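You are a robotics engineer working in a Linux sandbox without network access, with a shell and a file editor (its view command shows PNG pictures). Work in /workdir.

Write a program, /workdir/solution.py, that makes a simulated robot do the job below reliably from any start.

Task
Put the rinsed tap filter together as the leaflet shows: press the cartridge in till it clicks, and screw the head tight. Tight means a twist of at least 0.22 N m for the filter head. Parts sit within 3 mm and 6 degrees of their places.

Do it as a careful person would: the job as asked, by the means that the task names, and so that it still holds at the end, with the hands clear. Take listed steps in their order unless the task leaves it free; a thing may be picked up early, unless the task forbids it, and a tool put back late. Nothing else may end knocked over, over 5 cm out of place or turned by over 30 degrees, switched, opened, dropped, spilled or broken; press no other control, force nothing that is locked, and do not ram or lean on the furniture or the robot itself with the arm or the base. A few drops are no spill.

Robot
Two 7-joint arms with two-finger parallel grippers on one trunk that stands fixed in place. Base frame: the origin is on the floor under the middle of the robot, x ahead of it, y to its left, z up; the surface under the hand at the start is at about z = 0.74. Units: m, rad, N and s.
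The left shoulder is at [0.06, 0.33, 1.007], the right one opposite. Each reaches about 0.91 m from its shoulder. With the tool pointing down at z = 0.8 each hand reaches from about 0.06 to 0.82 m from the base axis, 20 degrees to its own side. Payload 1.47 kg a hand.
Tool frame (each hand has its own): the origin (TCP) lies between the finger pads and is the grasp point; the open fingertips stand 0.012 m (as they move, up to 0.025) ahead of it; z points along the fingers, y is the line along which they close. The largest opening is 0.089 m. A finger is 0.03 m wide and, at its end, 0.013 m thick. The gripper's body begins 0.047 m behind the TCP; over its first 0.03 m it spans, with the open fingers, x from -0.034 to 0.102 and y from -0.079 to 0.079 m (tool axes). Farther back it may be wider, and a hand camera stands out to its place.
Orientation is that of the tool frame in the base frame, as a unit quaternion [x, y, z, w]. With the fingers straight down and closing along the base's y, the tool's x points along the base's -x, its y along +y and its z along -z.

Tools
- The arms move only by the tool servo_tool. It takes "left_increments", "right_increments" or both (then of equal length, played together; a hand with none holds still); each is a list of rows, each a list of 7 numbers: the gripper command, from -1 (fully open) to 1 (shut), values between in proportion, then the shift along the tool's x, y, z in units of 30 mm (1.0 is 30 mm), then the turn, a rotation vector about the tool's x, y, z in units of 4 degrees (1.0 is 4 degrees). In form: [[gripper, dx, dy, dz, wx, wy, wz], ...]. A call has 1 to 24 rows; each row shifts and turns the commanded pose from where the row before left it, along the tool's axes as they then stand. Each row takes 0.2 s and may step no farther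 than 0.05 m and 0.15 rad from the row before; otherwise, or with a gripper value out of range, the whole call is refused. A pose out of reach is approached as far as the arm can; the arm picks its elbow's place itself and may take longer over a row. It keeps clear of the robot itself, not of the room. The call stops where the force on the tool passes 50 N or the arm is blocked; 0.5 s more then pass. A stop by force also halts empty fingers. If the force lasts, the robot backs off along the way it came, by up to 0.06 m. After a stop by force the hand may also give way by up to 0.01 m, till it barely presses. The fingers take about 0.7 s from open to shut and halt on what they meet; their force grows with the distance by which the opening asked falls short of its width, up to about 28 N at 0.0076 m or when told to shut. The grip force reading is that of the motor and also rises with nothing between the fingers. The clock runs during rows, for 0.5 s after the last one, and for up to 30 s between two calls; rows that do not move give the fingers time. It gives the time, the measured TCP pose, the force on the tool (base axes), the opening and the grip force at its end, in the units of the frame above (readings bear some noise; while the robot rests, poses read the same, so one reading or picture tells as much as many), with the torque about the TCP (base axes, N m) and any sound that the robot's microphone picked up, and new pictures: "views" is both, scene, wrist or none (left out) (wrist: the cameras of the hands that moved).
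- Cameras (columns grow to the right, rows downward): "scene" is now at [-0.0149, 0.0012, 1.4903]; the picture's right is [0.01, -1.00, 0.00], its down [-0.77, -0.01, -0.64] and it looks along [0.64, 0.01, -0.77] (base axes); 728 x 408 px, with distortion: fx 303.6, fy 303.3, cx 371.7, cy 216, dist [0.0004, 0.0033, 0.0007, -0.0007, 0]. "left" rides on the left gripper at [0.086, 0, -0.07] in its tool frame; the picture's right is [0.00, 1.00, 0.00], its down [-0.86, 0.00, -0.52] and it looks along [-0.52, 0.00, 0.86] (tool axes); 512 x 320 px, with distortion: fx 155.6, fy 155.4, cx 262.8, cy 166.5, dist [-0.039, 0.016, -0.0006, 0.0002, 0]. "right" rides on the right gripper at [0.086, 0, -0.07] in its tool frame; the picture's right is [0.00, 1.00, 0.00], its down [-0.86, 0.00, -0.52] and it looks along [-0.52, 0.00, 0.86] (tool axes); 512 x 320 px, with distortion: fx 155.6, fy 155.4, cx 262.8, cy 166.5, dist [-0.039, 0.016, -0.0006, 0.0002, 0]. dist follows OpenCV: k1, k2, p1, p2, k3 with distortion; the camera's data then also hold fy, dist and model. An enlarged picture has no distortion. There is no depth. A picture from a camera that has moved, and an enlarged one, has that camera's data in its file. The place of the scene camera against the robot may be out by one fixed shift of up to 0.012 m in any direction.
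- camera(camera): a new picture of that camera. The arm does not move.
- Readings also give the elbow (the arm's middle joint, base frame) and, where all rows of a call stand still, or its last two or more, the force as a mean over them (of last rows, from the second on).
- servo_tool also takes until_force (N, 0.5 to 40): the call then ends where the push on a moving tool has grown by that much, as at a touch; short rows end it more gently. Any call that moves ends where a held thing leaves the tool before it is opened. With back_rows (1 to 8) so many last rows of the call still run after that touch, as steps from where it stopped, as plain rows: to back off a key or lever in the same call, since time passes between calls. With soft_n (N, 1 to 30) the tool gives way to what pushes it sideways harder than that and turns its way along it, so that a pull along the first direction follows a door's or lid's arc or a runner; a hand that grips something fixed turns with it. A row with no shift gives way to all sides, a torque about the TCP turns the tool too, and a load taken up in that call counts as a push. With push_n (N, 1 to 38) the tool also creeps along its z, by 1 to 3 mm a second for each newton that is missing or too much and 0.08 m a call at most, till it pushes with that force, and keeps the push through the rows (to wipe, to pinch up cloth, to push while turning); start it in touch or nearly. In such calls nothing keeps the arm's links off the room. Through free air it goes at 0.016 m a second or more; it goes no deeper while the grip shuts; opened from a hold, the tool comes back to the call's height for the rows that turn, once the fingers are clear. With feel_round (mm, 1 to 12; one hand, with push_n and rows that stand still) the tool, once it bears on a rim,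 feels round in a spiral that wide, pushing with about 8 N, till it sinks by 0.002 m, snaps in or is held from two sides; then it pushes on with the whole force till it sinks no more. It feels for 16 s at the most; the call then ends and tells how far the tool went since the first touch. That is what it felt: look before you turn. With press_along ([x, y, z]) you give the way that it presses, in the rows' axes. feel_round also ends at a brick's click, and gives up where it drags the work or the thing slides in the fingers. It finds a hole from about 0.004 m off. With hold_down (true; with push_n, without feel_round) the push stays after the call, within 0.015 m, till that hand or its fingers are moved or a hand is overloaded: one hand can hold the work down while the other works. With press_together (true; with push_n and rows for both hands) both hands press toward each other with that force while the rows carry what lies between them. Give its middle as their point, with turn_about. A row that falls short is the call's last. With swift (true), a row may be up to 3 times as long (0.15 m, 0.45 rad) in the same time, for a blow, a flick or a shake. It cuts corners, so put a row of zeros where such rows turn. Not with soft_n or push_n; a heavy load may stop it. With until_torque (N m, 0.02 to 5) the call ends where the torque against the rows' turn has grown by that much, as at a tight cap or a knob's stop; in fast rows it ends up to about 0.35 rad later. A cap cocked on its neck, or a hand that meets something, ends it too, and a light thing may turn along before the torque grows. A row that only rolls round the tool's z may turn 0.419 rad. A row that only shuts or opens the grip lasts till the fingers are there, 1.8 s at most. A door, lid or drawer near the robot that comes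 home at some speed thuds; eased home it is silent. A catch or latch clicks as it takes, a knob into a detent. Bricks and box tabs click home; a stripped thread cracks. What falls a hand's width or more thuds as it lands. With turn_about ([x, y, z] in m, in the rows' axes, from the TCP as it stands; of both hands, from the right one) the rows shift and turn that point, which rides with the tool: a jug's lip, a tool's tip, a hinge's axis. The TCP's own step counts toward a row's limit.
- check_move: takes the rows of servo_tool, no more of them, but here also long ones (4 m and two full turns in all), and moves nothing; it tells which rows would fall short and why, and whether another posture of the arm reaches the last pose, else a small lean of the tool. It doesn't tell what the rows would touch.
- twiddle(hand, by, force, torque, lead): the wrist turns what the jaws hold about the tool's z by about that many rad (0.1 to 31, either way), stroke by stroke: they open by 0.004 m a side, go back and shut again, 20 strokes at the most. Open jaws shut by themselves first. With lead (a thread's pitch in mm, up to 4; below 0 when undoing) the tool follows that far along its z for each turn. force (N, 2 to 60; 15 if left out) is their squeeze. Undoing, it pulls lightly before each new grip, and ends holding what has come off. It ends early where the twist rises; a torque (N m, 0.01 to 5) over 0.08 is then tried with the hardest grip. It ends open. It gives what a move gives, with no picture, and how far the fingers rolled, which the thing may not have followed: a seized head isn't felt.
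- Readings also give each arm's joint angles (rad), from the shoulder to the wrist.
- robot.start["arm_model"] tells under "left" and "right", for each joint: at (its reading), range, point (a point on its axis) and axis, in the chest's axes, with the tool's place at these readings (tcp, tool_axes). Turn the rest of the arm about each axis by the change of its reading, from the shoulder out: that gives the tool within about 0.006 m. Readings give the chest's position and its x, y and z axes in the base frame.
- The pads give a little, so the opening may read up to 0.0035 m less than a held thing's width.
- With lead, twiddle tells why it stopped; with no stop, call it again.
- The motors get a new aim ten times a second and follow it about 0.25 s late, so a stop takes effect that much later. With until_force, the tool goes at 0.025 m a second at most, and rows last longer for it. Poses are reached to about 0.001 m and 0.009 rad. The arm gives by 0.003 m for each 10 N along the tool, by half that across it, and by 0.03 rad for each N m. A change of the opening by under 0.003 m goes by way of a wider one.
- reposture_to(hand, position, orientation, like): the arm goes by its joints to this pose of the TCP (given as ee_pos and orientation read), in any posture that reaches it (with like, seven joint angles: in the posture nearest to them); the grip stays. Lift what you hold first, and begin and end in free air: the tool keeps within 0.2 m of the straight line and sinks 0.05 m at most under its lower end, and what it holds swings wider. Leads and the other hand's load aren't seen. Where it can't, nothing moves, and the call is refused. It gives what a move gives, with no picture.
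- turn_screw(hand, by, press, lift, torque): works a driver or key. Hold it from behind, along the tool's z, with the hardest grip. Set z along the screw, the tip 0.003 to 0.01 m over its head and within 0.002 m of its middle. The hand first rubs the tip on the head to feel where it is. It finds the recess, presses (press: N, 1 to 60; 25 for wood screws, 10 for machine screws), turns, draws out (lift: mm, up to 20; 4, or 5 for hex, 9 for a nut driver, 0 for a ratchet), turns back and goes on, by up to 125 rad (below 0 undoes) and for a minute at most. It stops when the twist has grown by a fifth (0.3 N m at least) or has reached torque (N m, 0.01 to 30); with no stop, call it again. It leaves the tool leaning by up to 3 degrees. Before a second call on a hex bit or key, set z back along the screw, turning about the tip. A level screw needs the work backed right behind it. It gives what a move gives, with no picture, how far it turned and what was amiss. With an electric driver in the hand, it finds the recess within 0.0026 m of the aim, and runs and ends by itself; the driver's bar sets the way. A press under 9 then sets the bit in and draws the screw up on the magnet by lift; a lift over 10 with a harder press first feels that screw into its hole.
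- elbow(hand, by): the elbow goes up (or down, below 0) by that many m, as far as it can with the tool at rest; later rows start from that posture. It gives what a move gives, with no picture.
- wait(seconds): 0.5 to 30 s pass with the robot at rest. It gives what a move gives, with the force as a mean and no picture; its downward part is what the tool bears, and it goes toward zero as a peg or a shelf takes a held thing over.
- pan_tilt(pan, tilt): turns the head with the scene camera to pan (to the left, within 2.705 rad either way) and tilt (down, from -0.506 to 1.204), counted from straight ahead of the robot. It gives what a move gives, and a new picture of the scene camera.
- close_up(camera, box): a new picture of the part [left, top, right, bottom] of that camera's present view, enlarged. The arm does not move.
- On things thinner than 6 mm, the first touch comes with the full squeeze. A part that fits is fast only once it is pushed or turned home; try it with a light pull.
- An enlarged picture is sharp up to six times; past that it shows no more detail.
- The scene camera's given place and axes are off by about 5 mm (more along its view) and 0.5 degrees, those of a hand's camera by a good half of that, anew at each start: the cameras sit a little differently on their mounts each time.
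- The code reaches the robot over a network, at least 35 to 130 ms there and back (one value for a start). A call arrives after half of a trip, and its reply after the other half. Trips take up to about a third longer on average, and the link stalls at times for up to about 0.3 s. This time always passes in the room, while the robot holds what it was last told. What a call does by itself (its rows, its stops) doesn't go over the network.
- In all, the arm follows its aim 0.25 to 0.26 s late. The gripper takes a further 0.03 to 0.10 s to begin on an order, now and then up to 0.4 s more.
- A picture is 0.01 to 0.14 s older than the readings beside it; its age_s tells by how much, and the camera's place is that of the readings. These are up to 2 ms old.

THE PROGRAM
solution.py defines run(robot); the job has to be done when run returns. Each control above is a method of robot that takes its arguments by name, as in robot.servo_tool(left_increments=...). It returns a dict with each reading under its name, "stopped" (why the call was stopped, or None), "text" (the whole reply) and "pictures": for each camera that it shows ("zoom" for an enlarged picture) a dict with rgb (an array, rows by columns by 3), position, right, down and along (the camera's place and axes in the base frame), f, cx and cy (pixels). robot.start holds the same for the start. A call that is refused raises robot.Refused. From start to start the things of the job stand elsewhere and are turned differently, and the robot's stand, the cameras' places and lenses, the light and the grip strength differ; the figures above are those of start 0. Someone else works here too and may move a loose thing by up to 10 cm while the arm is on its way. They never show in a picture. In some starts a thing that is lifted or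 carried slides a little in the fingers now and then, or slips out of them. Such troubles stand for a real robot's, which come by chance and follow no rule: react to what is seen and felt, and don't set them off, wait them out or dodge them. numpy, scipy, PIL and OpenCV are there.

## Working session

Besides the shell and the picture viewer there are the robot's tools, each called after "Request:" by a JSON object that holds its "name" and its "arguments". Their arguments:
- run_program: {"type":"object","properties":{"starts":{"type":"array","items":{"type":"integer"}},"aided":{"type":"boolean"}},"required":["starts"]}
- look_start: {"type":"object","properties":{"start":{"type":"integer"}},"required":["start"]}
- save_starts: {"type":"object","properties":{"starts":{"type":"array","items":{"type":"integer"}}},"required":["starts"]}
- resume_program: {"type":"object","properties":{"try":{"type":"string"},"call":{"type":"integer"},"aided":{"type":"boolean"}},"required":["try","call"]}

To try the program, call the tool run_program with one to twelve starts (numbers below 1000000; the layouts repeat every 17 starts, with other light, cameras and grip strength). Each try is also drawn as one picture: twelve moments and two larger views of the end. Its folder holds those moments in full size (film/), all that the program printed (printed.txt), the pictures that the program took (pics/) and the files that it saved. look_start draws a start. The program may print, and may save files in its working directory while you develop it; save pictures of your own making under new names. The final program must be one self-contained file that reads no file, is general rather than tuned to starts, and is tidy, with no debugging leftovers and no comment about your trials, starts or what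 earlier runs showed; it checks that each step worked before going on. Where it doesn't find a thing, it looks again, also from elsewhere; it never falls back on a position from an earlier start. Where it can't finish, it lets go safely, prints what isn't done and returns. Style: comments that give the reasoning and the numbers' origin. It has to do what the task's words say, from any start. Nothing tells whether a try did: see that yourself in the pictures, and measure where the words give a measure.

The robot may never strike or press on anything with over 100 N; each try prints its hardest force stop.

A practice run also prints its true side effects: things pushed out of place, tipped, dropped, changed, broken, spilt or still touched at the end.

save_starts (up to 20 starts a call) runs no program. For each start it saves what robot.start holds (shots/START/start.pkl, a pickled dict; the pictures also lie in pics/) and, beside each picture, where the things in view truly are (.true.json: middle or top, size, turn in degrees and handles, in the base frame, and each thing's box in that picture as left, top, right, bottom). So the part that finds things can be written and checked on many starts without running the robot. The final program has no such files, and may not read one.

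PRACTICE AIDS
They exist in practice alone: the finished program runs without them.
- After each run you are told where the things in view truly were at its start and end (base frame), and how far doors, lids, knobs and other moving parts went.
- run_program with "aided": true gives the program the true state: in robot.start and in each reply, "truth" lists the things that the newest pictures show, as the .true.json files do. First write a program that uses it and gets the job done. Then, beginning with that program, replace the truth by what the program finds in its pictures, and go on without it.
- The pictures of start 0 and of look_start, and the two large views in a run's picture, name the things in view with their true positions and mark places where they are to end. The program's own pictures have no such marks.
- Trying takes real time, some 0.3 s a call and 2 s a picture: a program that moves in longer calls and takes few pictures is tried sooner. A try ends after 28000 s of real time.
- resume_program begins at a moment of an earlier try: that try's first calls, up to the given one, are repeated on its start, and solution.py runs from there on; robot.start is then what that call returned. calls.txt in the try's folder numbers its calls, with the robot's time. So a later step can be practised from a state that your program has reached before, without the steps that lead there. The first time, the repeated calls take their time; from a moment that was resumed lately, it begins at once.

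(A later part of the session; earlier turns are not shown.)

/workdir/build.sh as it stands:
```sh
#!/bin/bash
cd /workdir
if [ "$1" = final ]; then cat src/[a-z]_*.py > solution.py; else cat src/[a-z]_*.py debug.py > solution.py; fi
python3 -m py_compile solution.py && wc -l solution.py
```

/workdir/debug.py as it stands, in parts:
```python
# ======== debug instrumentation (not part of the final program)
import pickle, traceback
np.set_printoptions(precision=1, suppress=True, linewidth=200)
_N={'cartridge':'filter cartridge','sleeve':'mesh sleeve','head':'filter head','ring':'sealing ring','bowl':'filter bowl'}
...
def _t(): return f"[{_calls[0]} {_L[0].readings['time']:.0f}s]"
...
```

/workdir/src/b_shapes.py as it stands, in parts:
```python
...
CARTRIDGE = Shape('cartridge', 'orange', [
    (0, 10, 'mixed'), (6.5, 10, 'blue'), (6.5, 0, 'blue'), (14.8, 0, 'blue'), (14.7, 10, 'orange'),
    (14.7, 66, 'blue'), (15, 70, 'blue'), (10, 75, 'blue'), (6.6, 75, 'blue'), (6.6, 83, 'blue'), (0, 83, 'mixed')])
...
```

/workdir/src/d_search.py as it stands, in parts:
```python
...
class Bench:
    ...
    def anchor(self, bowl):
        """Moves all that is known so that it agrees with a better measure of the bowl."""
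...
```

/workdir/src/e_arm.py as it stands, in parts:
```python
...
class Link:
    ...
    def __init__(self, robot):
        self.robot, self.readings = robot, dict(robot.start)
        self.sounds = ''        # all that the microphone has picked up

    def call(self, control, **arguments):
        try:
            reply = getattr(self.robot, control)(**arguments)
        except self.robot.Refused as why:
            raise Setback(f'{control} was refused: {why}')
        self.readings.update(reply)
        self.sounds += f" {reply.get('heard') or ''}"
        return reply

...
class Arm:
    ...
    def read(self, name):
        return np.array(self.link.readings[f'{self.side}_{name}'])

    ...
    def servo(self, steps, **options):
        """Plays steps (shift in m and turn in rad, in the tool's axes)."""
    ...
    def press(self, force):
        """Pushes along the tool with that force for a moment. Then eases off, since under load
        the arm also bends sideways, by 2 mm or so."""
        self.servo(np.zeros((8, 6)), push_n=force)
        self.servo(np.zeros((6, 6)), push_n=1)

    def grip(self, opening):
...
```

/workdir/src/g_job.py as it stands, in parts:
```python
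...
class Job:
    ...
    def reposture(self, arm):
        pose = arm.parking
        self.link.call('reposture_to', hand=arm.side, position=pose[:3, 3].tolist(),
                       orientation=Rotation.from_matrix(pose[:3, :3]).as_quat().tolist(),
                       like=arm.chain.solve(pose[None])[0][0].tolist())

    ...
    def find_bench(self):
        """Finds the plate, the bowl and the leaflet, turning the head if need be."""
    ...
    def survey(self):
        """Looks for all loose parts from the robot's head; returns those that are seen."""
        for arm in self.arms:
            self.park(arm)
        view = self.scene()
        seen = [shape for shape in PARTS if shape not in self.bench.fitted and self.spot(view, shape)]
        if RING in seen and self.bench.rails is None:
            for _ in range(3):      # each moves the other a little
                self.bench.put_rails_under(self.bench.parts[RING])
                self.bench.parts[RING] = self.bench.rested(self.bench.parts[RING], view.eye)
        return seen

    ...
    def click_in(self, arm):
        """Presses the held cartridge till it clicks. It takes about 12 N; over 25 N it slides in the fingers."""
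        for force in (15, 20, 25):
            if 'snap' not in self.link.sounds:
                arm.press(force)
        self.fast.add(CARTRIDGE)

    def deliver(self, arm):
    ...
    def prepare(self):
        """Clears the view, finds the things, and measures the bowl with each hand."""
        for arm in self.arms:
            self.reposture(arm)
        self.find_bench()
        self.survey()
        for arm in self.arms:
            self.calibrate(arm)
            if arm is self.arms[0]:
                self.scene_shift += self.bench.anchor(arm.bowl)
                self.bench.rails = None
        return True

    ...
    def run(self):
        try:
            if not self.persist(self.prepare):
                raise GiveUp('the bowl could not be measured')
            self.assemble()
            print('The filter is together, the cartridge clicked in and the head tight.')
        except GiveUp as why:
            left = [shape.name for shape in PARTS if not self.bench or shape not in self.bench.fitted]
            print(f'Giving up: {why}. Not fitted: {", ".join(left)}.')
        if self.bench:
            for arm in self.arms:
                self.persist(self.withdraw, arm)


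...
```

```bash
cd /workdir && grep -v -e " spot " runs/031_start6/printed.txt | cut -c1-170 | sed -n '/INSPECT.*ring/,$p' | grep -v settle; grep -h "Trying" runs/03[01]*/printed.txt
```

```text
[200 335s] INSPECT right [0.95, 0.95, 0.92, 0.92] rise 0.1 square True ring mid[604.3 -11.  802.3] tilt0.4  ERR[-0.7 -1.   0.3] truetilt 0 top off [-0.4 -0.2]
[202 340s] GRASP head left [746.6  84.4 776.2] lean 28 q[ 0.3  0.9  0.   1.5  0.2  0.3 -0.3]
[206 350s] examine left [0.96] head mid[752.5  83.9 765.3] tilt0.2  ERR[-0.5  0.9 -2.7] truetilt 0 | from bowl [147.8  93.1 -65.7]
[206 350s] GRASP head left [749.6  84.9 768.4] lean 15 q[ 0.3  1.   0.   1.2  0.   0.7 -0. ]
[210 358s] examine left [0.86] head mid[752.4  83.9 766.9] tilt1.4  ERR[-0.6  0.9 -1.1] truetilt 0 | from bowl [147.   93.3 -64.1]
[212 362s]   feel False z773.2 miss[1.8 0.9 0.2] rot[-0.   0.1  0.1] F[-0.4  0.3  0.6]
[214 363s]   feel False z769.8 miss[-0.8 -1.3 -0.2] rot[-0.   0.2 -0.5] F[ 0.6 -0.7  0.3]
[215 365s] took head 56.4 26.5
[216 366s] DELIVER fit left [601.2  -8.9 834. ] lean 15 q[ 0.6  0.5  0.   1.8 -0.   0.6  0.1]
[219 370s] hold [0.78] foot [-3.7  0.1 29.7] axis [13.5 -0. ] moved [ 0.4  1.6 -0.8] 1.2  ERR[-1.2  0.4 -0.5] truetilt 1 open 0.056 26.7
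[225 377s]   feel False z847.9 miss[-0.  -0.4  0.6] rot[ 0.1 -0.3 -0.3] F[ 0.2  0.  -0.3]
[231 382s]   feel True z846.0 miss[ 0.8 -0.1 14.7] rot[-0.2 -0.1 -0. ] F[-0.1  0.  -0.2]
[238 388s]   feel True z846.0 miss[ 0.2 -0.1 14.7] rot[-0.3 -0.2  0.1] F[ 1.  -0.5 -1.2]
[243 393s]   feel True z842.1 miss[-0.1 -0.7 10.8] rot[-0.1 -0.3 -0. ] F[ 1.8 -0.7  0.3]
[250 399s]   feel True z842.6 miss[ 0.5 -0.5 11.3] rot[-0.3  0.3  0.2] F[-2.5 -1.1  0.5]
Trying again: the head caught on its way in.
[252 402s] DELIVER fit left [601.9  -7.5 833.3] lean 14 q[ 0.6  0.6  0.   1.7 -0.   0.6  0. ]
[255 405s] hold [0.77] foot [-5.3 -1.  31.6] axis [13.1  0.2] moved [-1.8 -0.9  1.8] 0.5  ERR[-0.1  0.6 -0.9] truetilt 1 open 0.056 26.7
[258 409s]   feel False z850.0 miss[0.4 0.3 0.5] rot[0.1 0.3 0.3] F[ 0.5  0.2 -1.2]
[264 414s]   feel True z846.4 miss[-0.3 -0.8 12.9] rot[ 0.1 -0.1 -0.3] F[0.1 0.2 0.8]
[267 417s]   feel True z846.4 miss[-0.3  0.3 12.9] rot[-0.2 -0.   0.1] F[-0.2 -0.5  0.7]
[274 423s]   feel True z846.4 miss[-0.1 -0.1 12.9] rot[-0.3 -0.  -0.4] F[-0.2  0.8  0. ]
[281 429s]   feel True z846.4 miss[ 0.3 -0.8 12.9] rot[0.3 0.4 0.1] F[ 0.   0.  -0.4]
Trying again: the head caught on its way in.
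[283 431s] DELIVER fit left [602.6  -9.  835.5] lean 13 q[ 0.6  0.6  0.   1.7 -0.   0.6  0.1]
[286 433s] hold [0.74, 0.75, 0.74, 0.74] foot [-8.4 -0.4 31. ] axis [12.   0.1] moved [-3.6  0.5 -0.7] 1.1  ERR[ 0.4  0.9 -0.2] truetilt 1 open 0.056 26.9
[292 440s]   feel False z849.4 miss[ 0.8 -1.  -0.2] rot[-0.3  0.4 -0. ] F[ 1.  -0.7 -0.3]
[298 445s]   feel True z846.1 miss[ 1.6 -0.7 12.5] rot[-0.  -0.1 -0.1] F[-1.3  0.7  0.7]
[305 452s]   feel True z844.8 miss[ 0.2 -0.2 11.2] rot[-0.1 -0.3  0.2] F[ 0.3 -0.2 -1.4]
[310 456s]   feel True z849.8 miss[-0.1 -0.2 16.2] rot[ 0.1  0.  -0.2] F[ 0.1  0.7 -2.3]
[314 460s]   feel True z842.1 miss[ 0.4 -0.6  8.5] rot[-0.3  0.   0.2] F[-0.4 -0.1 -0.9]
[322 471s] INSPECT left [0.9, 0.91, 0.89, 0.89] rise 5.6 square True head mid[604.9  -9.  836.6] tilt0.1  ERR[-0.1  1.  -1.4] truetilt 0 top off [0.1 0.2]
[326 479s]   feel False z849.8 miss[ 0.4 -1.3  1. ] rot[-0.1  0.  -0.2] F[-0.5 -0.5 -0.1]
[328 480s]   feel False z845.9 miss[0.4 0.5 0.1] rot[ 0.4 -0.3 -0.2] F[ 0.4  0.2 -0.1]
[329 541s]    !! twiddle fingers rolled: 18.85
[330 561s]    !! twiddle fingers rolled: 0.035
[330 561s]    !! twiddle stopped: the twist at the wrist rose to the torque asked for
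[334 566s]    !! servo_tool stopped in row 4 (left hand): the torque grew by the amount asked; the commanded pose is now the measured one
[342 577s] INSPECT left [0.92, 0.92, 0.9, 0.88] rise -0.2 square True head mid[604.7  -9.3 830.8] tilt0.2  ERR[-0.3  0.7 -1.2] truetilt 0 top off [-0.1 -0.1]
The filter is together, the cartridge clicked in and the head tight.
[343 583s] END
Trying again: the cartridge slipped out of the fingers.
Trying again: the head caught on its way in.
Trying again: the sleeve caught on its way in.
Trying again: the sleeve caught on its way in.
Trying again: the ring caught on its way in.
Trying again: the head caught on its way in.
Trying again: the head caught on its way in.
```

View /workdir/runs/031_start6/film.png

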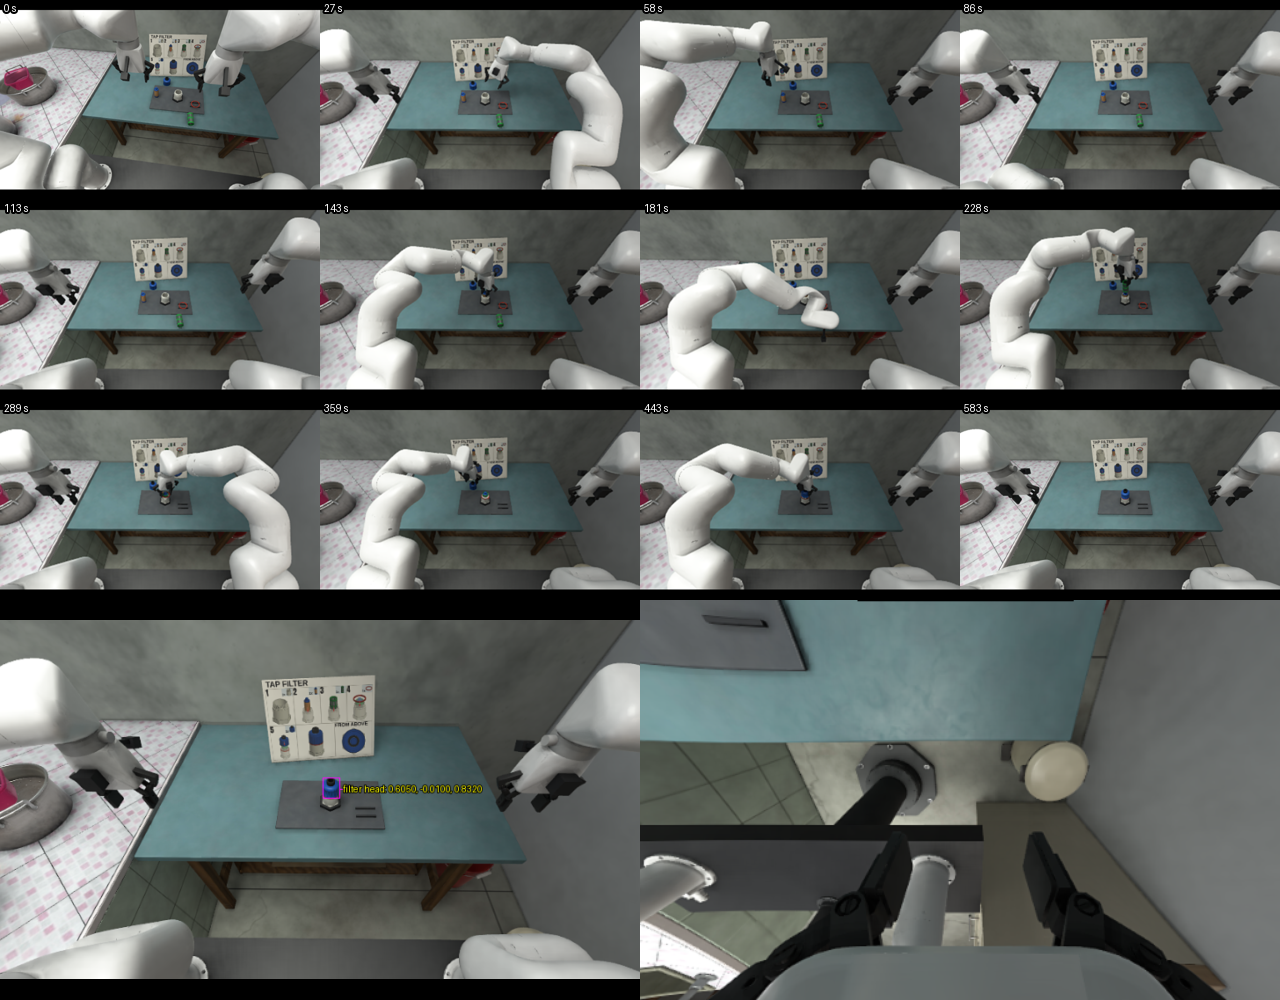

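```bash
cd /workdir && python3 - <<'E'
import re
p='src/g_job.py'; s=open(p).read()
s=s.replace('''        """Presses the held cartridge till it clicks. It takes about 12 N; over 25 N it slides in the fingers."""
        for force in (15, 20, 25):
            if 'snap' not in self.link.sounds:
                arm.press(force)
        self.fast.add(CARTRIDGE)
''','''        """Presses the held cartridge till it clicks. That takes about 12 N, so with no click at
        25 N it was in already, or is not over its spigot: the look afterwards tells which."""
        for force in (15, 20, 25):
            if 'snap' in arm.press(force):
                break
        self.fast.add(CARTRIDGE)
''')
s=s.replace('''        for arm in self.arms:
            self.reposture(arm)
        self.find_bench()
''','''        for arm in self.arms:
            self.reposture(arm)
        self.scene_shift = np.zeros(3)
        self.find_bench()
''')
s=s.replace("self.scene_shift += self.bench.anchor(arm.bowl)","self.scene_shift = self.bench.anchor(arm.bowl)")
s=s.replace("print('The filter is together, the cartridge clicked in and the head tight.')","print('The filter is together, with the cartridge pressed home and the head tight.')")
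open(p,'w').write(s)
p='src/e_arm.py'; s=open(p).read()
s=s.replace('''        self.sounds = ''        # all that the microphone has picked up
''','')
s=s.replace('''        self.sounds += f" {reply.get('heard') or ''}"
''','')
s=s.replace('''        """Pushes along the tool with that force for a moment. Then eases off, since under load
        the arm also bends sideways, by 2 mm or so."""
        self.servo(np.zeros((8, 6)), push_n=force)
        self.servo(np.zeros((6, 6)), push_n=1)
''','''        """Pushes along the tool with that force for a moment, and returns what was heard. Then
        eases off, since under load the arm also bends sideways, by 2 mm or so."""
        replies = self.servo(np.zeros((8, 6)), push_n=force), self.servo(np.zeros((6, 6)), push_n=1)
        return ' '.join(str(reply.get('heard') or '') for reply in replies)
''')
open(p,'w').write(s)
p='debug.py'; s=open(p).read()
s=s.replace("import pickle, traceback\n","""import pickle, traceback, builtins
def print(*a,**k):
    t=' '.join(map(str,a))
    with open('log.txt','a') as f: f.write(t+'\\n')
    if t.startswith(('Trying','Giving','The filter')) or 'thud' in t or 'crack' in t: builtins.print(t if t[0]=='[' else _t()+' '+t)
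""")
open(p,'w').write(s)
E
./build.sh
```

```text
1586 solution.py
```

Request:
{"name": "run_program", "arguments": {"starts": [9,10,11,12,13,14,15,16], "aided": true}}

```text
start 9: the program ran to its end; ended at 457 s after 239 calls; force stops 0; side effects: none; picture: runs/032_start9/film.png
truly, at the start (base frame, m): mesh sleeve middle [0.717, 0.062, 0.759], turned -85.0 degrees; sealing ring middle [0.51, -0.18, 0.76], turned -90.0 degrees; filter cartridge middle [0.619, -0.092, 0.791], turned 13.0 degrees; filter head middle [0.468, -0.079, 0.778], turned -158.0 degrees; filter bowl middle [0.555, -0.06, 0.782], turned -90.0 degrees; steel plate middle [0.555, -0.06, 0.751], turned -90.0 degrees
truly, at the end (base frame, m): mesh sleeve middle [0.555, -0.059, 0.792], turned -126.0 degrees; sealing ring middle [0.555, -0.059, 0.802], turned -161.0 degrees; filter cartridge middle [0.555, -0.06, 0.798], turned 35.0 degrees; filter head middle [0.555, -0.06, 0.832], turned 48.0 degrees
[53 109s] Trying again: the cartridge slipped out of the fingers.
[238 452s] The filter is together, with the cartridge pressed home and the head tight.

start 10: the program ran to its end; ended at 438 s after 242 calls; force stops 0; side effects: none; picture: runs/032_start10/film.png
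truly, at the start (base frame, m): mesh sleeve middle [0.717, -0.044, 0.759], turned -88.0 degrees; sealing ring middle [0.51, -0.03, 0.76], turned -90.0 degrees; filter cartridge middle [0.429, -0.029, 0.781], turned 73.0 degrees; filter head middle [0.45, 0.195, 0.778], turned -83.0 degrees; filter bowl middle [0.555, 0.09, 0.782], turned -90.0 degrees; steel plate middle [0.555, 0.09, 0.751], turned -90.0 degrees
truly, at the end (base frame, m): mesh sleeve middle [0.555, 0.09, 0.792], turned -81.0 degrees; sealing ring middle [0.555, 0.09, 0.802], turned -66.0 degrees; filter cartridge middle [0.555, 0.09, 0.798], turned 55.0 degrees; filter head middle [0.555, 0.09, 0.832], turned -93.0 degrees
[241 433s] The filter is together, with the cartridge pressed home and the head tight.

start 11: the program ran to its end; ended at 438 s after 218 calls; force stops 0; side effects: none; picture: runs/032_start11/film.png
truly, at the start (base frame, m): mesh sleeve middle [0.699, -0.095, 0.786], turned -136.0 degrees; sealing ring middle [0.56, -0.18, 0.76], turned -90.0 degrees; filter cartridge middle [0.516, -0.009, 0.791], turned -127.0 degrees; filter head middle [0.631, 0.04, 0.778], turned 125.0 degrees; filter bowl middle [0.605, -0.06, 0.782], turned -90.0 degrees; steel plate middle [0.605, -0.06, 0.751], turned -90.0 degrees
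truly, at the end (base frame, m): mesh sleeve middle [0.606, -0.06, 0.792], turned 146.0 degrees; sealing ring middle [0.605, -0.06, 0.802], turned -84.0 degrees; filter cartridge middle [0.605, -0.06, 0.798], turned -147.0 degrees; filter head middle [0.605, -0.06, 0.832], turned 135.0 degrees
[217 431s] The filter is together, with the cartridge pressed home and the head tight.

start 12: the program ran to its end; ended at 516 s after 279 calls; force stops 0; side effects: none; picture: runs/032_start12/film.png
truly, at the start (base frame, m): mesh sleeve middle [0.447, 0.092, 0.759], turned -93.0 degrees; sealing ring middle [0.56, -0.08, 0.76], turned -90.0 degrees; filter cartridge middle [0.711, 0.049, 0.791], turned -140.0 degrees; filter head middle [0.574, 0.202, 0.778], turned 81.0 degrees; filter bowl middle [0.605, 0.04, 0.782], turned -90.0 degrees; steel plate middle [0.605, 0.04, 0.751], turned -90.0 degrees
truly, at the end (base frame, m): mesh sleeve middle [0.605, 0.041, 0.792], turned 180.0 degrees; sealing ring middle [0.606, 0.041, 0.802], turned -157.0 degrees; filter cartridge middle [0.605, 0.04, 0.798], turned -144.0 degrees; filter head middle [0.605, 0.04, 0.832], turned 32.0 degrees
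[127 237s] Trying again: the fingers missed the sleeve.
[278 510s] The filter is together, with the cartridge pressed home and the head tight.

start 13: the program ran to its end; ended at 485 s after 269 calls; force stops 0; side effects: none; picture: runs/032_start13/film.png
truly, at the start (base frame, m): mesh sleeve middle [0.495, 0.23, 0.759], turned 178.0 degrees; sealing ring middle [0.51, -0.13, 0.76], turned -90.0 degrees; filter cartridge middle [0.642, -0.043, 0.791], turned -84.0 degrees; filter head middle [0.448, 0.039, 0.778], turned 31.0 degrees; filter bowl middle [0.555, -0.01, 0.782], turned -90.0 degrees; steel plate middle [0.555, -0.01, 0.751], turned -90.0 degrees
truly, at the end (base frame, m): mesh sleeve middle [0.556, -0.01, 0.792], turned 26.0 degrees; sealing ring middle [0.555, -0.01, 0.802], turned -156.0 degrees; filter cartridge middle [0.556, -0.01, 0.798], turned -92.0 degrees; filter head middle [0.555, -0.01, 0.832], turned 37.0 degrees
[181 293s] Trying again: the ring caught on its way in.
[268 478s] The filter is together, with the cartridge pressed home and the head tight.

start 14: the program ran to its end; ended at 505 s after 277 calls; force stops 0; side effects: none; picture: runs/032_start14/film.png
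truly, at the start (base frame, m): mesh sleeve middle [0.689, 0.096, 0.786], turned -115.0 degrees; sealing ring middle [0.56, -0.13, 0.76], turned -90.0 degrees; filter cartridge middle [0.733, -0.02, 0.781], turned 160.0 degrees; filter head middle [0.675, -0.178, 0.778], turned -77.0 degrees; filter bowl middle [0.605, -0.01, 0.782], turned -90.0 degrees; steel plate middle [0.605, -0.01, 0.751], turned -90.0 degrees
truly, at the end (base frame, m): mesh sleeve middle [0.605, -0.01, 0.792], turned -136.0 degrees; sealing ring middle [0.605, -0.01, 0.802], turned -82.0 degrees; filter cartridge middle [0.605, -0.01, 0.798], turned -172.0 degrees; filter head middle [0.605, -0.01, 0.832], turned -79.0 degrees
[276 500s] The filter is together, with the cartridge pressed home and the head tight.

start 15: the program ran to its end; ended at 448 s after 220 calls; force stops 0; side effects: none; picture: runs/032_start15/film.png
truly, at the start (base frame, m): mesh sleeve middle [0.384, -0.158, 0.759], turned -88.0 degrees; sealing ring middle [0.51, -0.23, 0.76], turned -90.0 degrees; filter cartridge middle [0.663, -0.024, 0.791], turned -60.0 degrees; filter head middle [0.558, 0.017, 0.778], turned -56.0 degrees; filter bowl middle [0.555, -0.11, 0.782], turned -90.0 degrees; steel plate middle [0.555, -0.11, 0.751], turned -90.0 degrees
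truly, at the end (base frame, m): mesh sleeve middle [0.556, -0.11, 0.792], turned 65.0 degrees; sealing ring middle [0.555, -0.109, 0.802], turned -93.0 degrees; filter cartridge middle [0.555, -0.11, 0.798], turned -72.0 degrees; filter head middle [0.555, -0.11, 0.832], turned -74.0 degrees; filter bowl middle [0.555, -0.11, 0.782], turned -92.0 degrees
[219 441s] The filter is together, with the cartridge pressed home and the head tight.

start 16: the program ran to its end; ended at 484 s after 249 calls; force stops 0; side effects: none; picture: runs/032_start16/film.png
truly, at the start (base frame, m): mesh sleeve middle [0.571, 0.183, 0.759], turned 1.0 degrees; sealing ring middle [0.61, -0.18, 0.76], turned -90.0 degrees; filter cartridge middle [0.67, 0.007, 0.791], turned 81.0 degrees; filter head middle [0.806, -0.052, 0.768], turned 46.0 degrees; filter bowl middle [0.655, -0.06, 0.782], turned -90.0 degrees; steel plate middle [0.655, -0.06, 0.751], turned -90.0 degrees
truly, at the end (base frame, m): mesh sleeve middle [0.654, -0.06, 0.792], turned -124.0 degrees; sealing ring middle [0.655, -0.06, 0.802], turned -98.0 degrees; filter cartridge middle [0.655, -0.06, 0.798], turned 38.0 degrees; filter head middle [0.655, -0.06, 0.832], turned 69.0 degrees
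[106 196s] Trying again: the fingers missed the sleeve.
[248 478s] The filter is together, with the cartridge pressed home and the head tight.
```

```bash
cd /workdir && for s in 12 16; do echo == $s; grep -v settle runs/032_start$s/log.txt | cut -c1-170 | grep -B9 -A7 "Trying"; done; echo == 9;  grep -v settle runs/032_start9/log.txt | cut -c1-170 | grep -B3 -A6 "Trying"
```

```text
== 12
[112 212s] hold [0.77] foot [-41.5  -1.7  39.2] axis [49.4  0.2] moved [-1.9 -1.   1.2] 0.4  ERR[-1.4 -0.1 -0.3] truetilt 1 open 0.038 28.0
[113 215s]   feel True z795.2 miss[0.1 0.8 3.3] rot[ 0.2  0.2 -0. ] F[ 1.  -0.2  0.8]
[117 222s] spot sleeve True [0.69] sleeve mid[ 619.3 -180.   775.3] tilt0.2  ERR[-1.7 -1.  -0.7] truetilt 0
[117 222s] spot ring True [0.61] ring mid[558.9 -79.7 761.3] tilt4.7  ERR[-1.1  0.3  1.3] truetilt 0
[117 222s] spot head True [0.91] head mid[573.1 202.8 777.1] tilt0.8  ERR[-0.9  0.8 -0.9] truetilt 0
[117 222s] GRASP sleeve right [ 619.4 -180.2  824.7] lean 0 q[ 0.3  0.5  0.   1.8  0.   0.9 -0.1]
[121 229s] examine right [0.84] sleeve mid[ 621.2 -179.   776.2] tilt0.3  ERR[ 0.2 -0.   0.2] truetilt 0 | from bowl [  16.8 -218.9  -15.1]
[123 233s]   feel False z829.0 miss[-1.2  1.3  0.4] rot[-0.2 -0.   0.3] F[ 0.1 -0.4 -0.5]
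[126 236s]   feel False z824.5 miss[ 0.1  0.2 -1.1] rot[ 0.3 -0.1 -0.2] F[-0.4 -0.1  0.6]
Trying again: the fingers missed the sleeve.
[131 243s] spot sleeve True [-0.0, 0.66, 0.66, 0.54, 0.54] sleeve mid[ 534.8 -199.7  775.3] tilt0.0  ERR[-2.2 -0.7 -0.7] truetilt 0
[131 243s] spot ring True [0.61] ring mid[559.  -80.1 761.1] tilt4.4  ERR[-1.  -0.1  1.1] truetilt 0
[131 243s] spot head True [0.92] head mid[573.2 202.6 777.1] tilt0.7  ERR[-0.8  0.6 -0.9] truetilt 0
[131 243s] GRASP sleeve right [ 534.8 -199.7  824.6] lean 0 q[ 0.3  0.3  0.   2.1 -0.   0.7  0.1]
[135 250s] examine right [0.8] sleeve mid[ 537.1 -198.9  775.8] tilt0.2  ERR[ 0.1  0.1 -0.2] truetilt 0 | from bowl [ -67.2 -239.   -15.5]
[137 254s]   feel False z829.1 miss[ 1.5 -0.3  0.9] rot[-0.1 -0.   0.3] F[-0.4  0.2 -0.2]
[141 257s]   feel False z825.9 miss[-0.8  0.2  0.7] rot[-0.2 -0.  -0.1] F[ 1.  -0.3 -0.2]
== 16
[90 168s] hold [0.85] foot [-43.2   0.   36.2] axis [49.4 -0.2] moved [-2.9 -1.  -1. ] 0.5  ERR[ 0.5  1.7 -0.4] truetilt 0 open 0.037 28.3
[91 171s]   feel True z805.7 miss[-0.2 -0.8  3.9] rot[-0.3 -0.   0.2] F[-0.5 -0.5  0. ]
[96 180s] spot sleeve True [0.61] sleeve mid[639.2  58.4 785.3] tilt0.3  ERR[ 0.2  0.4 -0.7] truetilt 0
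[96 180s] spot ring True [0.61] ring mid[ 604.2 -180.4  763. ] tilt9.0  ERR[-5.8 -0.4  3. ] truetilt 0
[96 180s] spot head True [0.92] head mid[804.9 -53.3 767.5] tilt1.6  ERR[-1.1 -1.3 -0.5] truetilt 0
[96 180s] GRASP sleeve right [639.3  58.6 834.7] lean 0 q[ 0.6  1.   0.   0.9 -0.   1.2  0. ]
[101 189s] examine right [0.85] sleeve mid[639.2  57.5 786.4] tilt0.3  ERR[ 0.2 -0.5  0.4] truetilt 0 | from bowl [-15.3 118.2  -4.9]
[103 193s]   feel False z839.1 miss[1.1 1.2 0.4] rot[ 0.2 -0.1 -0. ] F[-0.6  0.5  0.6]
[105 194s]   feel False z835.3 miss[ 0.2 -0.4 -0.4] rot[ 0.2  0.5 -0. ] F[1.  0.4 0.3]
Trying again: the fingers missed the sleeve.
[111 204s] spot sleeve True [-0.06, 0.62, 0.64, 0.61, 0.61] sleeve mid[581.4  19.2 785.4] tilt0.5  ERR[-1.6  1.2 -0.6] truetilt 0
[111 204s] spot ring True [0.61] ring mid[ 604.1 -180.8  763.1] tilt9.2  ERR[-5.9 -0.8  3.1] truetilt 0
[111 204s] spot head True [0.93] head mid[804.8 -53.4 767.5] tilt1.5  ERR[-1.2 -1.4 -0.5] truetilt 0
[111 204s] GRASP sleeve right [581.   19.3 834.8] lean 1 q[ 0.6  0.7  0.   1.5 -0.   1.   0.1]
[115 213s] examine right [0.8] sleeve mid[582.6  18.4 786.3] tilt0.2  ERR[-0.4  0.4  0.3] truetilt 0 | from bowl [-71.8  79.   -4.9]
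[117 217s]   feel False z838.6 miss[ 0.1  0.3 -0.1] rot[ 0.2  0.1 -0. ] F[ 0.  -0.4 -0.2]
[118 218s]   feel False z836.0 miss[0.2 0.6 0.3] rot[ 0.1 -0.3 -0. ] F[-0.1 -1.3 -0.2]
== 9
[51 106s] took cartridge 29.5 28.1
[52 108s] DELIVER fit right [554.7 -58.4 840.6] lean 0 q[ 0.5  0.5  0.   1.8 -0.   0.9 -0.1]
[53 109s]    !! servo_tool stopped in row 2 (right hand): the held thing left the tool; the commanded pose is now the measured one
Trying again: the cartridge slipped out of the fingers.
[57 115s] spot cartridge True [0.88] cartridge mid[618.  -89.2 791.3] tilt1.6  ERR[-0.   0.8  0.3] truetilt 0
[57 115s] spot sleeve True [0.82] sleeve mid[718.   65.  758.8] tilt90.5  ERR[ 1.   3.  -0.2] truetilt 90
[57 115s] spot ring True [0.63] ring mid[ 507.8 -179.5  762.3] tilt6.9  ERR[-2.2  0.5  2.3] truetilt 0
[57 115s] spot head True [0.87] head mid[466.1 -78.3 777.3] tilt0.9  ERR[-1.9  0.7 -0.7] truetilt 0
[57 115s] GRASP cartridge right [618.6 -90.2 835.8] lean 2 q[0.4 0.6 0.  1.6 0.  1.  0.3]
[61 122s] examine right [0.91] cartridge mid[618.6 -89.6 791.1] tilt0.1  ERR[0.6 0.4 0.1] truetilt 0 | from bowl [ 64.  -30.5  -5.8]
```

Request:
{"name": "run_program", "arguments": {"starts": [102,103,104,105,106,107,108,109,110,111,112,113], "aided": true}}

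```text
start 102: the program ran to its end; ended at 596 s after 302 calls; force stops 0; side effects: none; picture: runs/033_start102/film.png
truly, at the start (base frame, m): mesh sleeve middle [0.702, -0.074, 0.759], turned -92.0 degrees; sealing ring middle [0.51, -0.18, 0.76], turned -90.0 degrees; filter cartridge middle [0.525, 0.173, 0.755], turned -1.0 degrees; filter head middle [0.642, -0.208, 0.778], turned 6.0 degrees; filter bowl middle [0.555, -0.06, 0.782], turned -90.0 degrees; steel plate middle [0.555, -0.06, 0.751], turned -90.0 degrees
truly, at the end (base frame, m): mesh sleeve middle [0.555, -0.061, 0.792], turned -149.0 degrees; sealing ring middle [0.555, -0.061, 0.802], turned -70.0 degrees; filter cartridge middle [0.555, -0.06, 0.798], turned 74.0 degrees; filter head middle [0.555, -0.06, 0.832], turned 23.0 degrees
[77 156s] Trying again: the cartridge slipped out of the fingers.
[148 277s] Trying again: the sleeve slipped out of the fingers.
[301 591s] The filter is together, with the cartridge pressed home and the head tight.

start 103: the program ran to its end; ended at 514 s after 283 calls; force stops 0; side effects: none; picture: runs/033_start103/film.png
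truly, at the start (base frame, m): mesh sleeve middle [0.599, 0.181, 0.759], turned -179.0 degrees; sealing ring middle [0.61, -0.18, 0.76], turned -90.0 degrees; filter cartridge middle [0.519, -0.17, 0.781], turned 2.0 degrees; filter head middle [0.524, 0.041, 0.774], turned 141.0 degrees; filter bowl middle [0.655, -0.06, 0.782], turned -90.0 degrees; steel plate middle [0.655, -0.06, 0.751], turned -90.0 degrees
truly, at the end (base frame, m): mesh sleeve middle [0.655, -0.06, 0.792], turned -30.0 degrees; sealing ring middle [0.655, -0.06, 0.802], turned -64.0 degrees; filter cartridge middle [0.655, -0.06, 0.798], turned -7.0 degrees; filter head middle [0.655, -0.06, 0.832], turned 116.0 degrees
[147 253s] Trying again: the sleeve caught on its way in.
[282 508s] The filter is together, with the cartridge pressed home and the head tight.

start 104: the program ran to its end; ended at 500 s after 248 calls; force stops 0; side effects: none; picture: runs/033_start104/film.png
truly, at the start (base frame, m): mesh sleeve middle [0.567, 0.072, 0.786], turned 73.0 degrees; sealing ring middle [0.56, -0.13, 0.76], turned -90.0 degrees; filter cartridge middle [0.76, -0.051, 0.755], turned -91.0 degrees; filter head middle [0.469, -0.011, 0.773], turned 66.0 degrees; filter bowl middle [0.605, -0.01, 0.782], turned -90.0 degrees; steel plate middle [0.605, -0.01, 0.751], turned -90.0 degrees
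truly, at the end (base frame, m): mesh sleeve middle [0.605, -0.01, 0.792], turned 61.0 degrees; sealing ring middle [0.605, -0.01, 0.802], turned -162.0 degrees; filter cartridge middle [0.605, -0.01, 0.798], turned 57.0 degrees; filter head middle [0.605, -0.01, 0.832], turned 25.0 degrees
[247 493s] The filter is together, with the cartridge pressed home and the head tight.

start 105: the program ran to its end; ended at 428 s after 241 calls; force stops 0; side effects: none; picture: runs/033_start105/film.png
truly, at the start (base frame, m): mesh sleeve middle [0.462, 0.182, 0.786], turned 161.0 degrees; sealing ring middle [0.51, -0.08, 0.76], turned -90.0 degrees; filter cartridge middle [0.661, 0.01, 0.791], turned 138.0 degrees; filter head middle [0.416, -0.039, 0.768], turned -60.0 degrees; filter bowl middle [0.555, 0.04, 0.782], turned -90.0 degrees; steel plate middle [0.555, 0.04, 0.751], turned -90.0 degrees
truly, at the end (base frame, m): mesh sleeve middle [0.554, 0.041, 0.792], turned 139.0 degrees; sealing ring middle [0.555, 0.039, 0.802], turned -2.0 degrees; filter cartridge middle [0.555, 0.04, 0.798], turned 134.0 degrees; filter head middle [0.555, 0.04, 0.832], turned -61.0 degrees
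[240 422s] The filter is together, with the cartridge pressed home and the head tight.

start 106: the program ran to its end; ended at 415 s after 225 calls; force stops 0; side effects: none; picture: runs/033_start106/film.png
truly, at the start (base frame, m): mesh sleeve middle [0.364, 0.027, 0.776], turned 28.0 degrees; sealing ring middle [0.46, -0.18, 0.76], turned -90.0 degrees; filter cartridge middle [0.578, -0.255, 0.781], turned 66.0 degrees; filter head middle [0.366, -0.205, 0.773], turned -61.0 degrees; filter bowl middle [0.505, -0.06, 0.782], turned -90.0 degrees; steel plate middle [0.505, -0.06, 0.751], turned -90.0 degrees; tap filter leaflet middle [0.802, -0.122, 0.873], turned -73.0 degrees
truly, at the end (base frame, m): mesh sleeve middle [0.506, -0.06, 0.792], turned 25.0 degrees; sealing ring middle [0.504, -0.06, 0.802], turned -92.0 degrees; filter cartridge middle [0.505, -0.06, 0.798], turned 90.0 degrees; filter head middle [0.505, -0.06, 0.832], turned -47.0 degrees
[224 408s] The filter is together, with the cartridge pressed home and the head tight.

start 107: the program ran to its end; ended at 681 s after 342 calls; force stops 0; side effects: none; picture: runs/033_start107/film.png
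truly, at the start (base frame, m): mesh sleeve middle [0.642, 0.224, 0.759], turned 177.0 degrees; sealing ring middle [0.51, -0.13, 0.76], turned -90.0 degrees; filter cartridge middle [0.511, -0.246, 0.755], turned -2.0 degrees; filter head middle [0.689, -0.186, 0.773], turned 32.0 degrees; filter bowl middle [0.555, -0.01, 0.782], turned -90.0 degrees; steel plate middle [0.555, -0.01, 0.751], turned -90.0 degrees
truly, at the end (base frame, m): mesh sleeve middle [0.555, -0.01, 0.792], turned 145.0 degrees; sealing ring middle [0.556, -0.01, 0.802], turned -89.0 degrees; filter cartridge middle [0.555, -0.01, 0.798], turned 42.0 degrees; filter head middle [0.555, -0.01, 0.832], turned 1.0 degrees
[79 167s] Trying again: the cartridge slipped out of the fingers.
[341 675s] The filter is together, with the cartridge pressed home and the head tight.

start 108: the program ran to its end; ended at 550 s after 319 calls; force stops 0; side effects: none; picture: runs/033_start108/film.png
truly, at the start (base frame, m): mesh sleeve middle [0.44, -0.1, 0.759], turned 95.0 degrees; sealing ring middle [0.56, -0.13, 0.76], turned -90.0 degrees; filter cartridge middle [0.605, 0.138, 0.791], turned 91.0 degrees; filter head middle [0.753, 0.083, 0.768], turned 169.0 degrees; filter bowl middle [0.605, -0.01, 0.782], turned -90.0 degrees; steel plate middle [0.605, -0.01, 0.751], turned -90.0 degrees
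truly, at the end (base frame, m): mesh sleeve middle [0.605, -0.011, 0.792], turned 83.0 degrees; sealing ring middle [0.604, -0.01, 0.802], turned -82.0 degrees; filter cartridge middle [0.605, -0.011, 0.798], turned 82.0 degrees; filter head middle [0.605, -0.01, 0.832], turned 153.0 degrees
[138 248s] Trying again: the sleeve caught on its way in.
[243 383s] Trying again: the head caught on its way in.
[272 410s] Trying again: the head caught on its way in.
[318 544s] The filter is together, with the cartridge pressed home and the head tight.

start 109: the program ran to its end; ended at 390 s after 195 calls; force stops 0; side effects: none; picture: runs/033_start109/film.png
truly, at the start (base frame, m): mesh sleeve middle [0.42, -0.106, 0.776], turned -42.0 degrees; sealing ring middle [0.51, -0.18, 0.76], turned -90.0 degrees; filter cartridge middle [0.651, -0.057, 0.791], turned 34.0 degrees; filter head middle [0.488, 0.044, 0.778], turned 68.0 degrees; filter bowl middle [0.555, -0.06, 0.782], turned -90.0 degrees; steel plate middle [0.555, -0.06, 0.751], turned -90.0 degrees
truly, at the end (base frame, m): mesh sleeve middle [0.554, -0.06, 0.792], turned -46.0 degrees; sealing ring middle [0.555, -0.06, 0.802], turned -78.0 degrees; filter cartridge middle [0.555, -0.06, 0.798], turned 30.0 degrees; filter head middle [0.555, -0.06, 0.832], turned 40.0 degrees
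[194 383s] The filter is together, with the cartridge pressed home and the head tight.

start 110: the program ran to its end; ended at 562 s after 281 calls; force stops 0; side effects: none; picture: runs/033_start110/film.png
truly, at the start (base frame, m): mesh sleeve middle [0.703, 0.104, 0.786], turned 164.0 degrees; sealing ring middle [0.56, -0.03, 0.76], turned -90.0 degrees; filter cartridge middle [0.553, -0.119, 0.781], turned 12.0 degrees; filter head middle [0.69, 0.033, 0.778], turned 86.0 degrees; filter bowl middle [0.605, 0.09, 0.782], turned -90.0 degrees; steel plate middle [0.605, 0.09, 0.751], turned -90.0 degrees
truly, at the end (base frame, m): mesh sleeve middle [0.605, 0.089, 0.792], turned -150.0 degrees; sealing ring middle [0.604, 0.089, 0.802], turned -35.0 degrees; filter cartridge middle [0.605, 0.09, 0.798], turned 105.0 degrees; filter head middle [0.605, 0.09, 0.832], turned 81.0 degrees
[57 130s] Trying again: the cartridge slipped out of the fingers.
[77 176s] Trying again: the cartridge slipped out of the fingers.
[280 557s] The filter is together, with the cartridge pressed home and the head tight.

start 111: the program ran to its end; ended at 445 s after 226 calls; force stops 0; side effects: none; picture: runs/033_start111/film.png
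truly, at the start (base frame, m): mesh sleeve middle [0.717, 0.062, 0.759], turned -85.0 degrees; sealing ring middle [0.51, -0.18, 0.76], turned -90.0 degrees; filter cartridge middle [0.619, -0.092, 0.791], turned 13.0 degrees; filter head middle [0.468, -0.079, 0.778], turned -158.0 degrees; filter bowl middle [0.555, -0.06, 0.782], turned -90.0 degrees; steel plate middle [0.555, -0.06, 0.751], turned -90.0 degrees
truly, at the end (base frame, m): mesh sleeve middle [0.555, -0.06, 0.792], turned -119.0 degrees; sealing ring middle [0.556, -0.06, 0.802], turned -159.0 degrees; filter cartridge middle [0.555, -0.06, 0.798], turned 43.0 degrees; filter head middle [0.555, -0.06, 0.832], turned 166.0 degrees
[225 439s] The filter is together, with the cartridge pressed home and the head tight.

start 112: the program ran to its end; ended at 222 s after 116 calls; force stops 0; side effects: none; picture: runs/033_start112/film.png
truly, at the start (base frame, m): mesh sleeve middle [0.717, -0.044, 0.759], turned -88.0 degrees; sealing ring middle [0.51, -0.03, 0.76], turned -90.0 degrees; filter cartridge middle [0.429, -0.029, 0.781], turned 73.0 degrees; filter head middle [0.45, 0.195, 0.778], turned -83.0 degrees; filter bowl middle [0.555, 0.09, 0.782], turned -90.0 degrees; steel plate middle [0.555, 0.09, 0.751], turned -90.0 degrees
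truly, at the end (base frame, m): mesh sleeve middle [0.367, 0.668, 0.759], turned 117.0 degrees; sealing ring middle [0.51, -0.03, 0.76], turned -90.0 degrees; filter cartridge middle [0.554, 0.09, 0.798], turned 82.0 degrees; filter head middle [0.45, 0.195, 0.778], turned -83.0 degrees
[91 171s] Trying again: the sleeve slipped out of the fingers.
[115 220s] Giving up: the sleeve is nowhere to be seen. Not fitted: sleeve, ring, head.

start 113: the program ran to its end; ended at 736 s after 552 calls; force stops 0; side effects: none; picture: runs/033_start113/film.png
truly, at the start (base frame, m): mesh sleeve middle [0.699, -0.095, 0.786], turned -136.0 degrees; sealing ring middle [0.56, -0.18, 0.76], turned -90.0 degrees; filter cartridge middle [0.516, -0.009, 0.791], turned -127.0 degrees; filter head middle [0.631, 0.04, 0.778], turned 125.0 degrees; filter bowl middle [0.605, -0.06, 0.782], turned -90.0 degrees; steel plate middle [0.605, -0.06, 0.751], turned -90.0 degrees
truly, at the end (base frame, m): mesh sleeve middle [0.605, -0.06, 0.792], turned -139.0 degrees; sealing ring middle [0.605, -0.059, 0.802], turned -172.0 degrees; filter cartridge middle [0.606, -0.06, 0.798], turned -138.0 degrees; filter head middle [0.605, -0.06, 0.832], turned 129.0 degrees
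[216 331s] Trying again: the head caught on its way in.
[252 362s] Trying again: the head caught on its way in.
[278 386s] Trying again: the head caught on its way in.
[307 412s] Trying again: the head caught on its way in.
[333 436s] Trying again: the head caught on its way in.
[359 460s] Trying again: the head caught on its way in.
[387 485s] Trying again: the head caught on its way in.
[410 507s] Trying again: the head caught on its way in.
[436 531s] Trying again: the head caught on its way in.
[465 558s] Trying again: the head caught on its way in.
[495 585s] Trying again: the head caught on its way in.
[551 729s] The filter is together, with the cartridge pressed home and the head tight.
```

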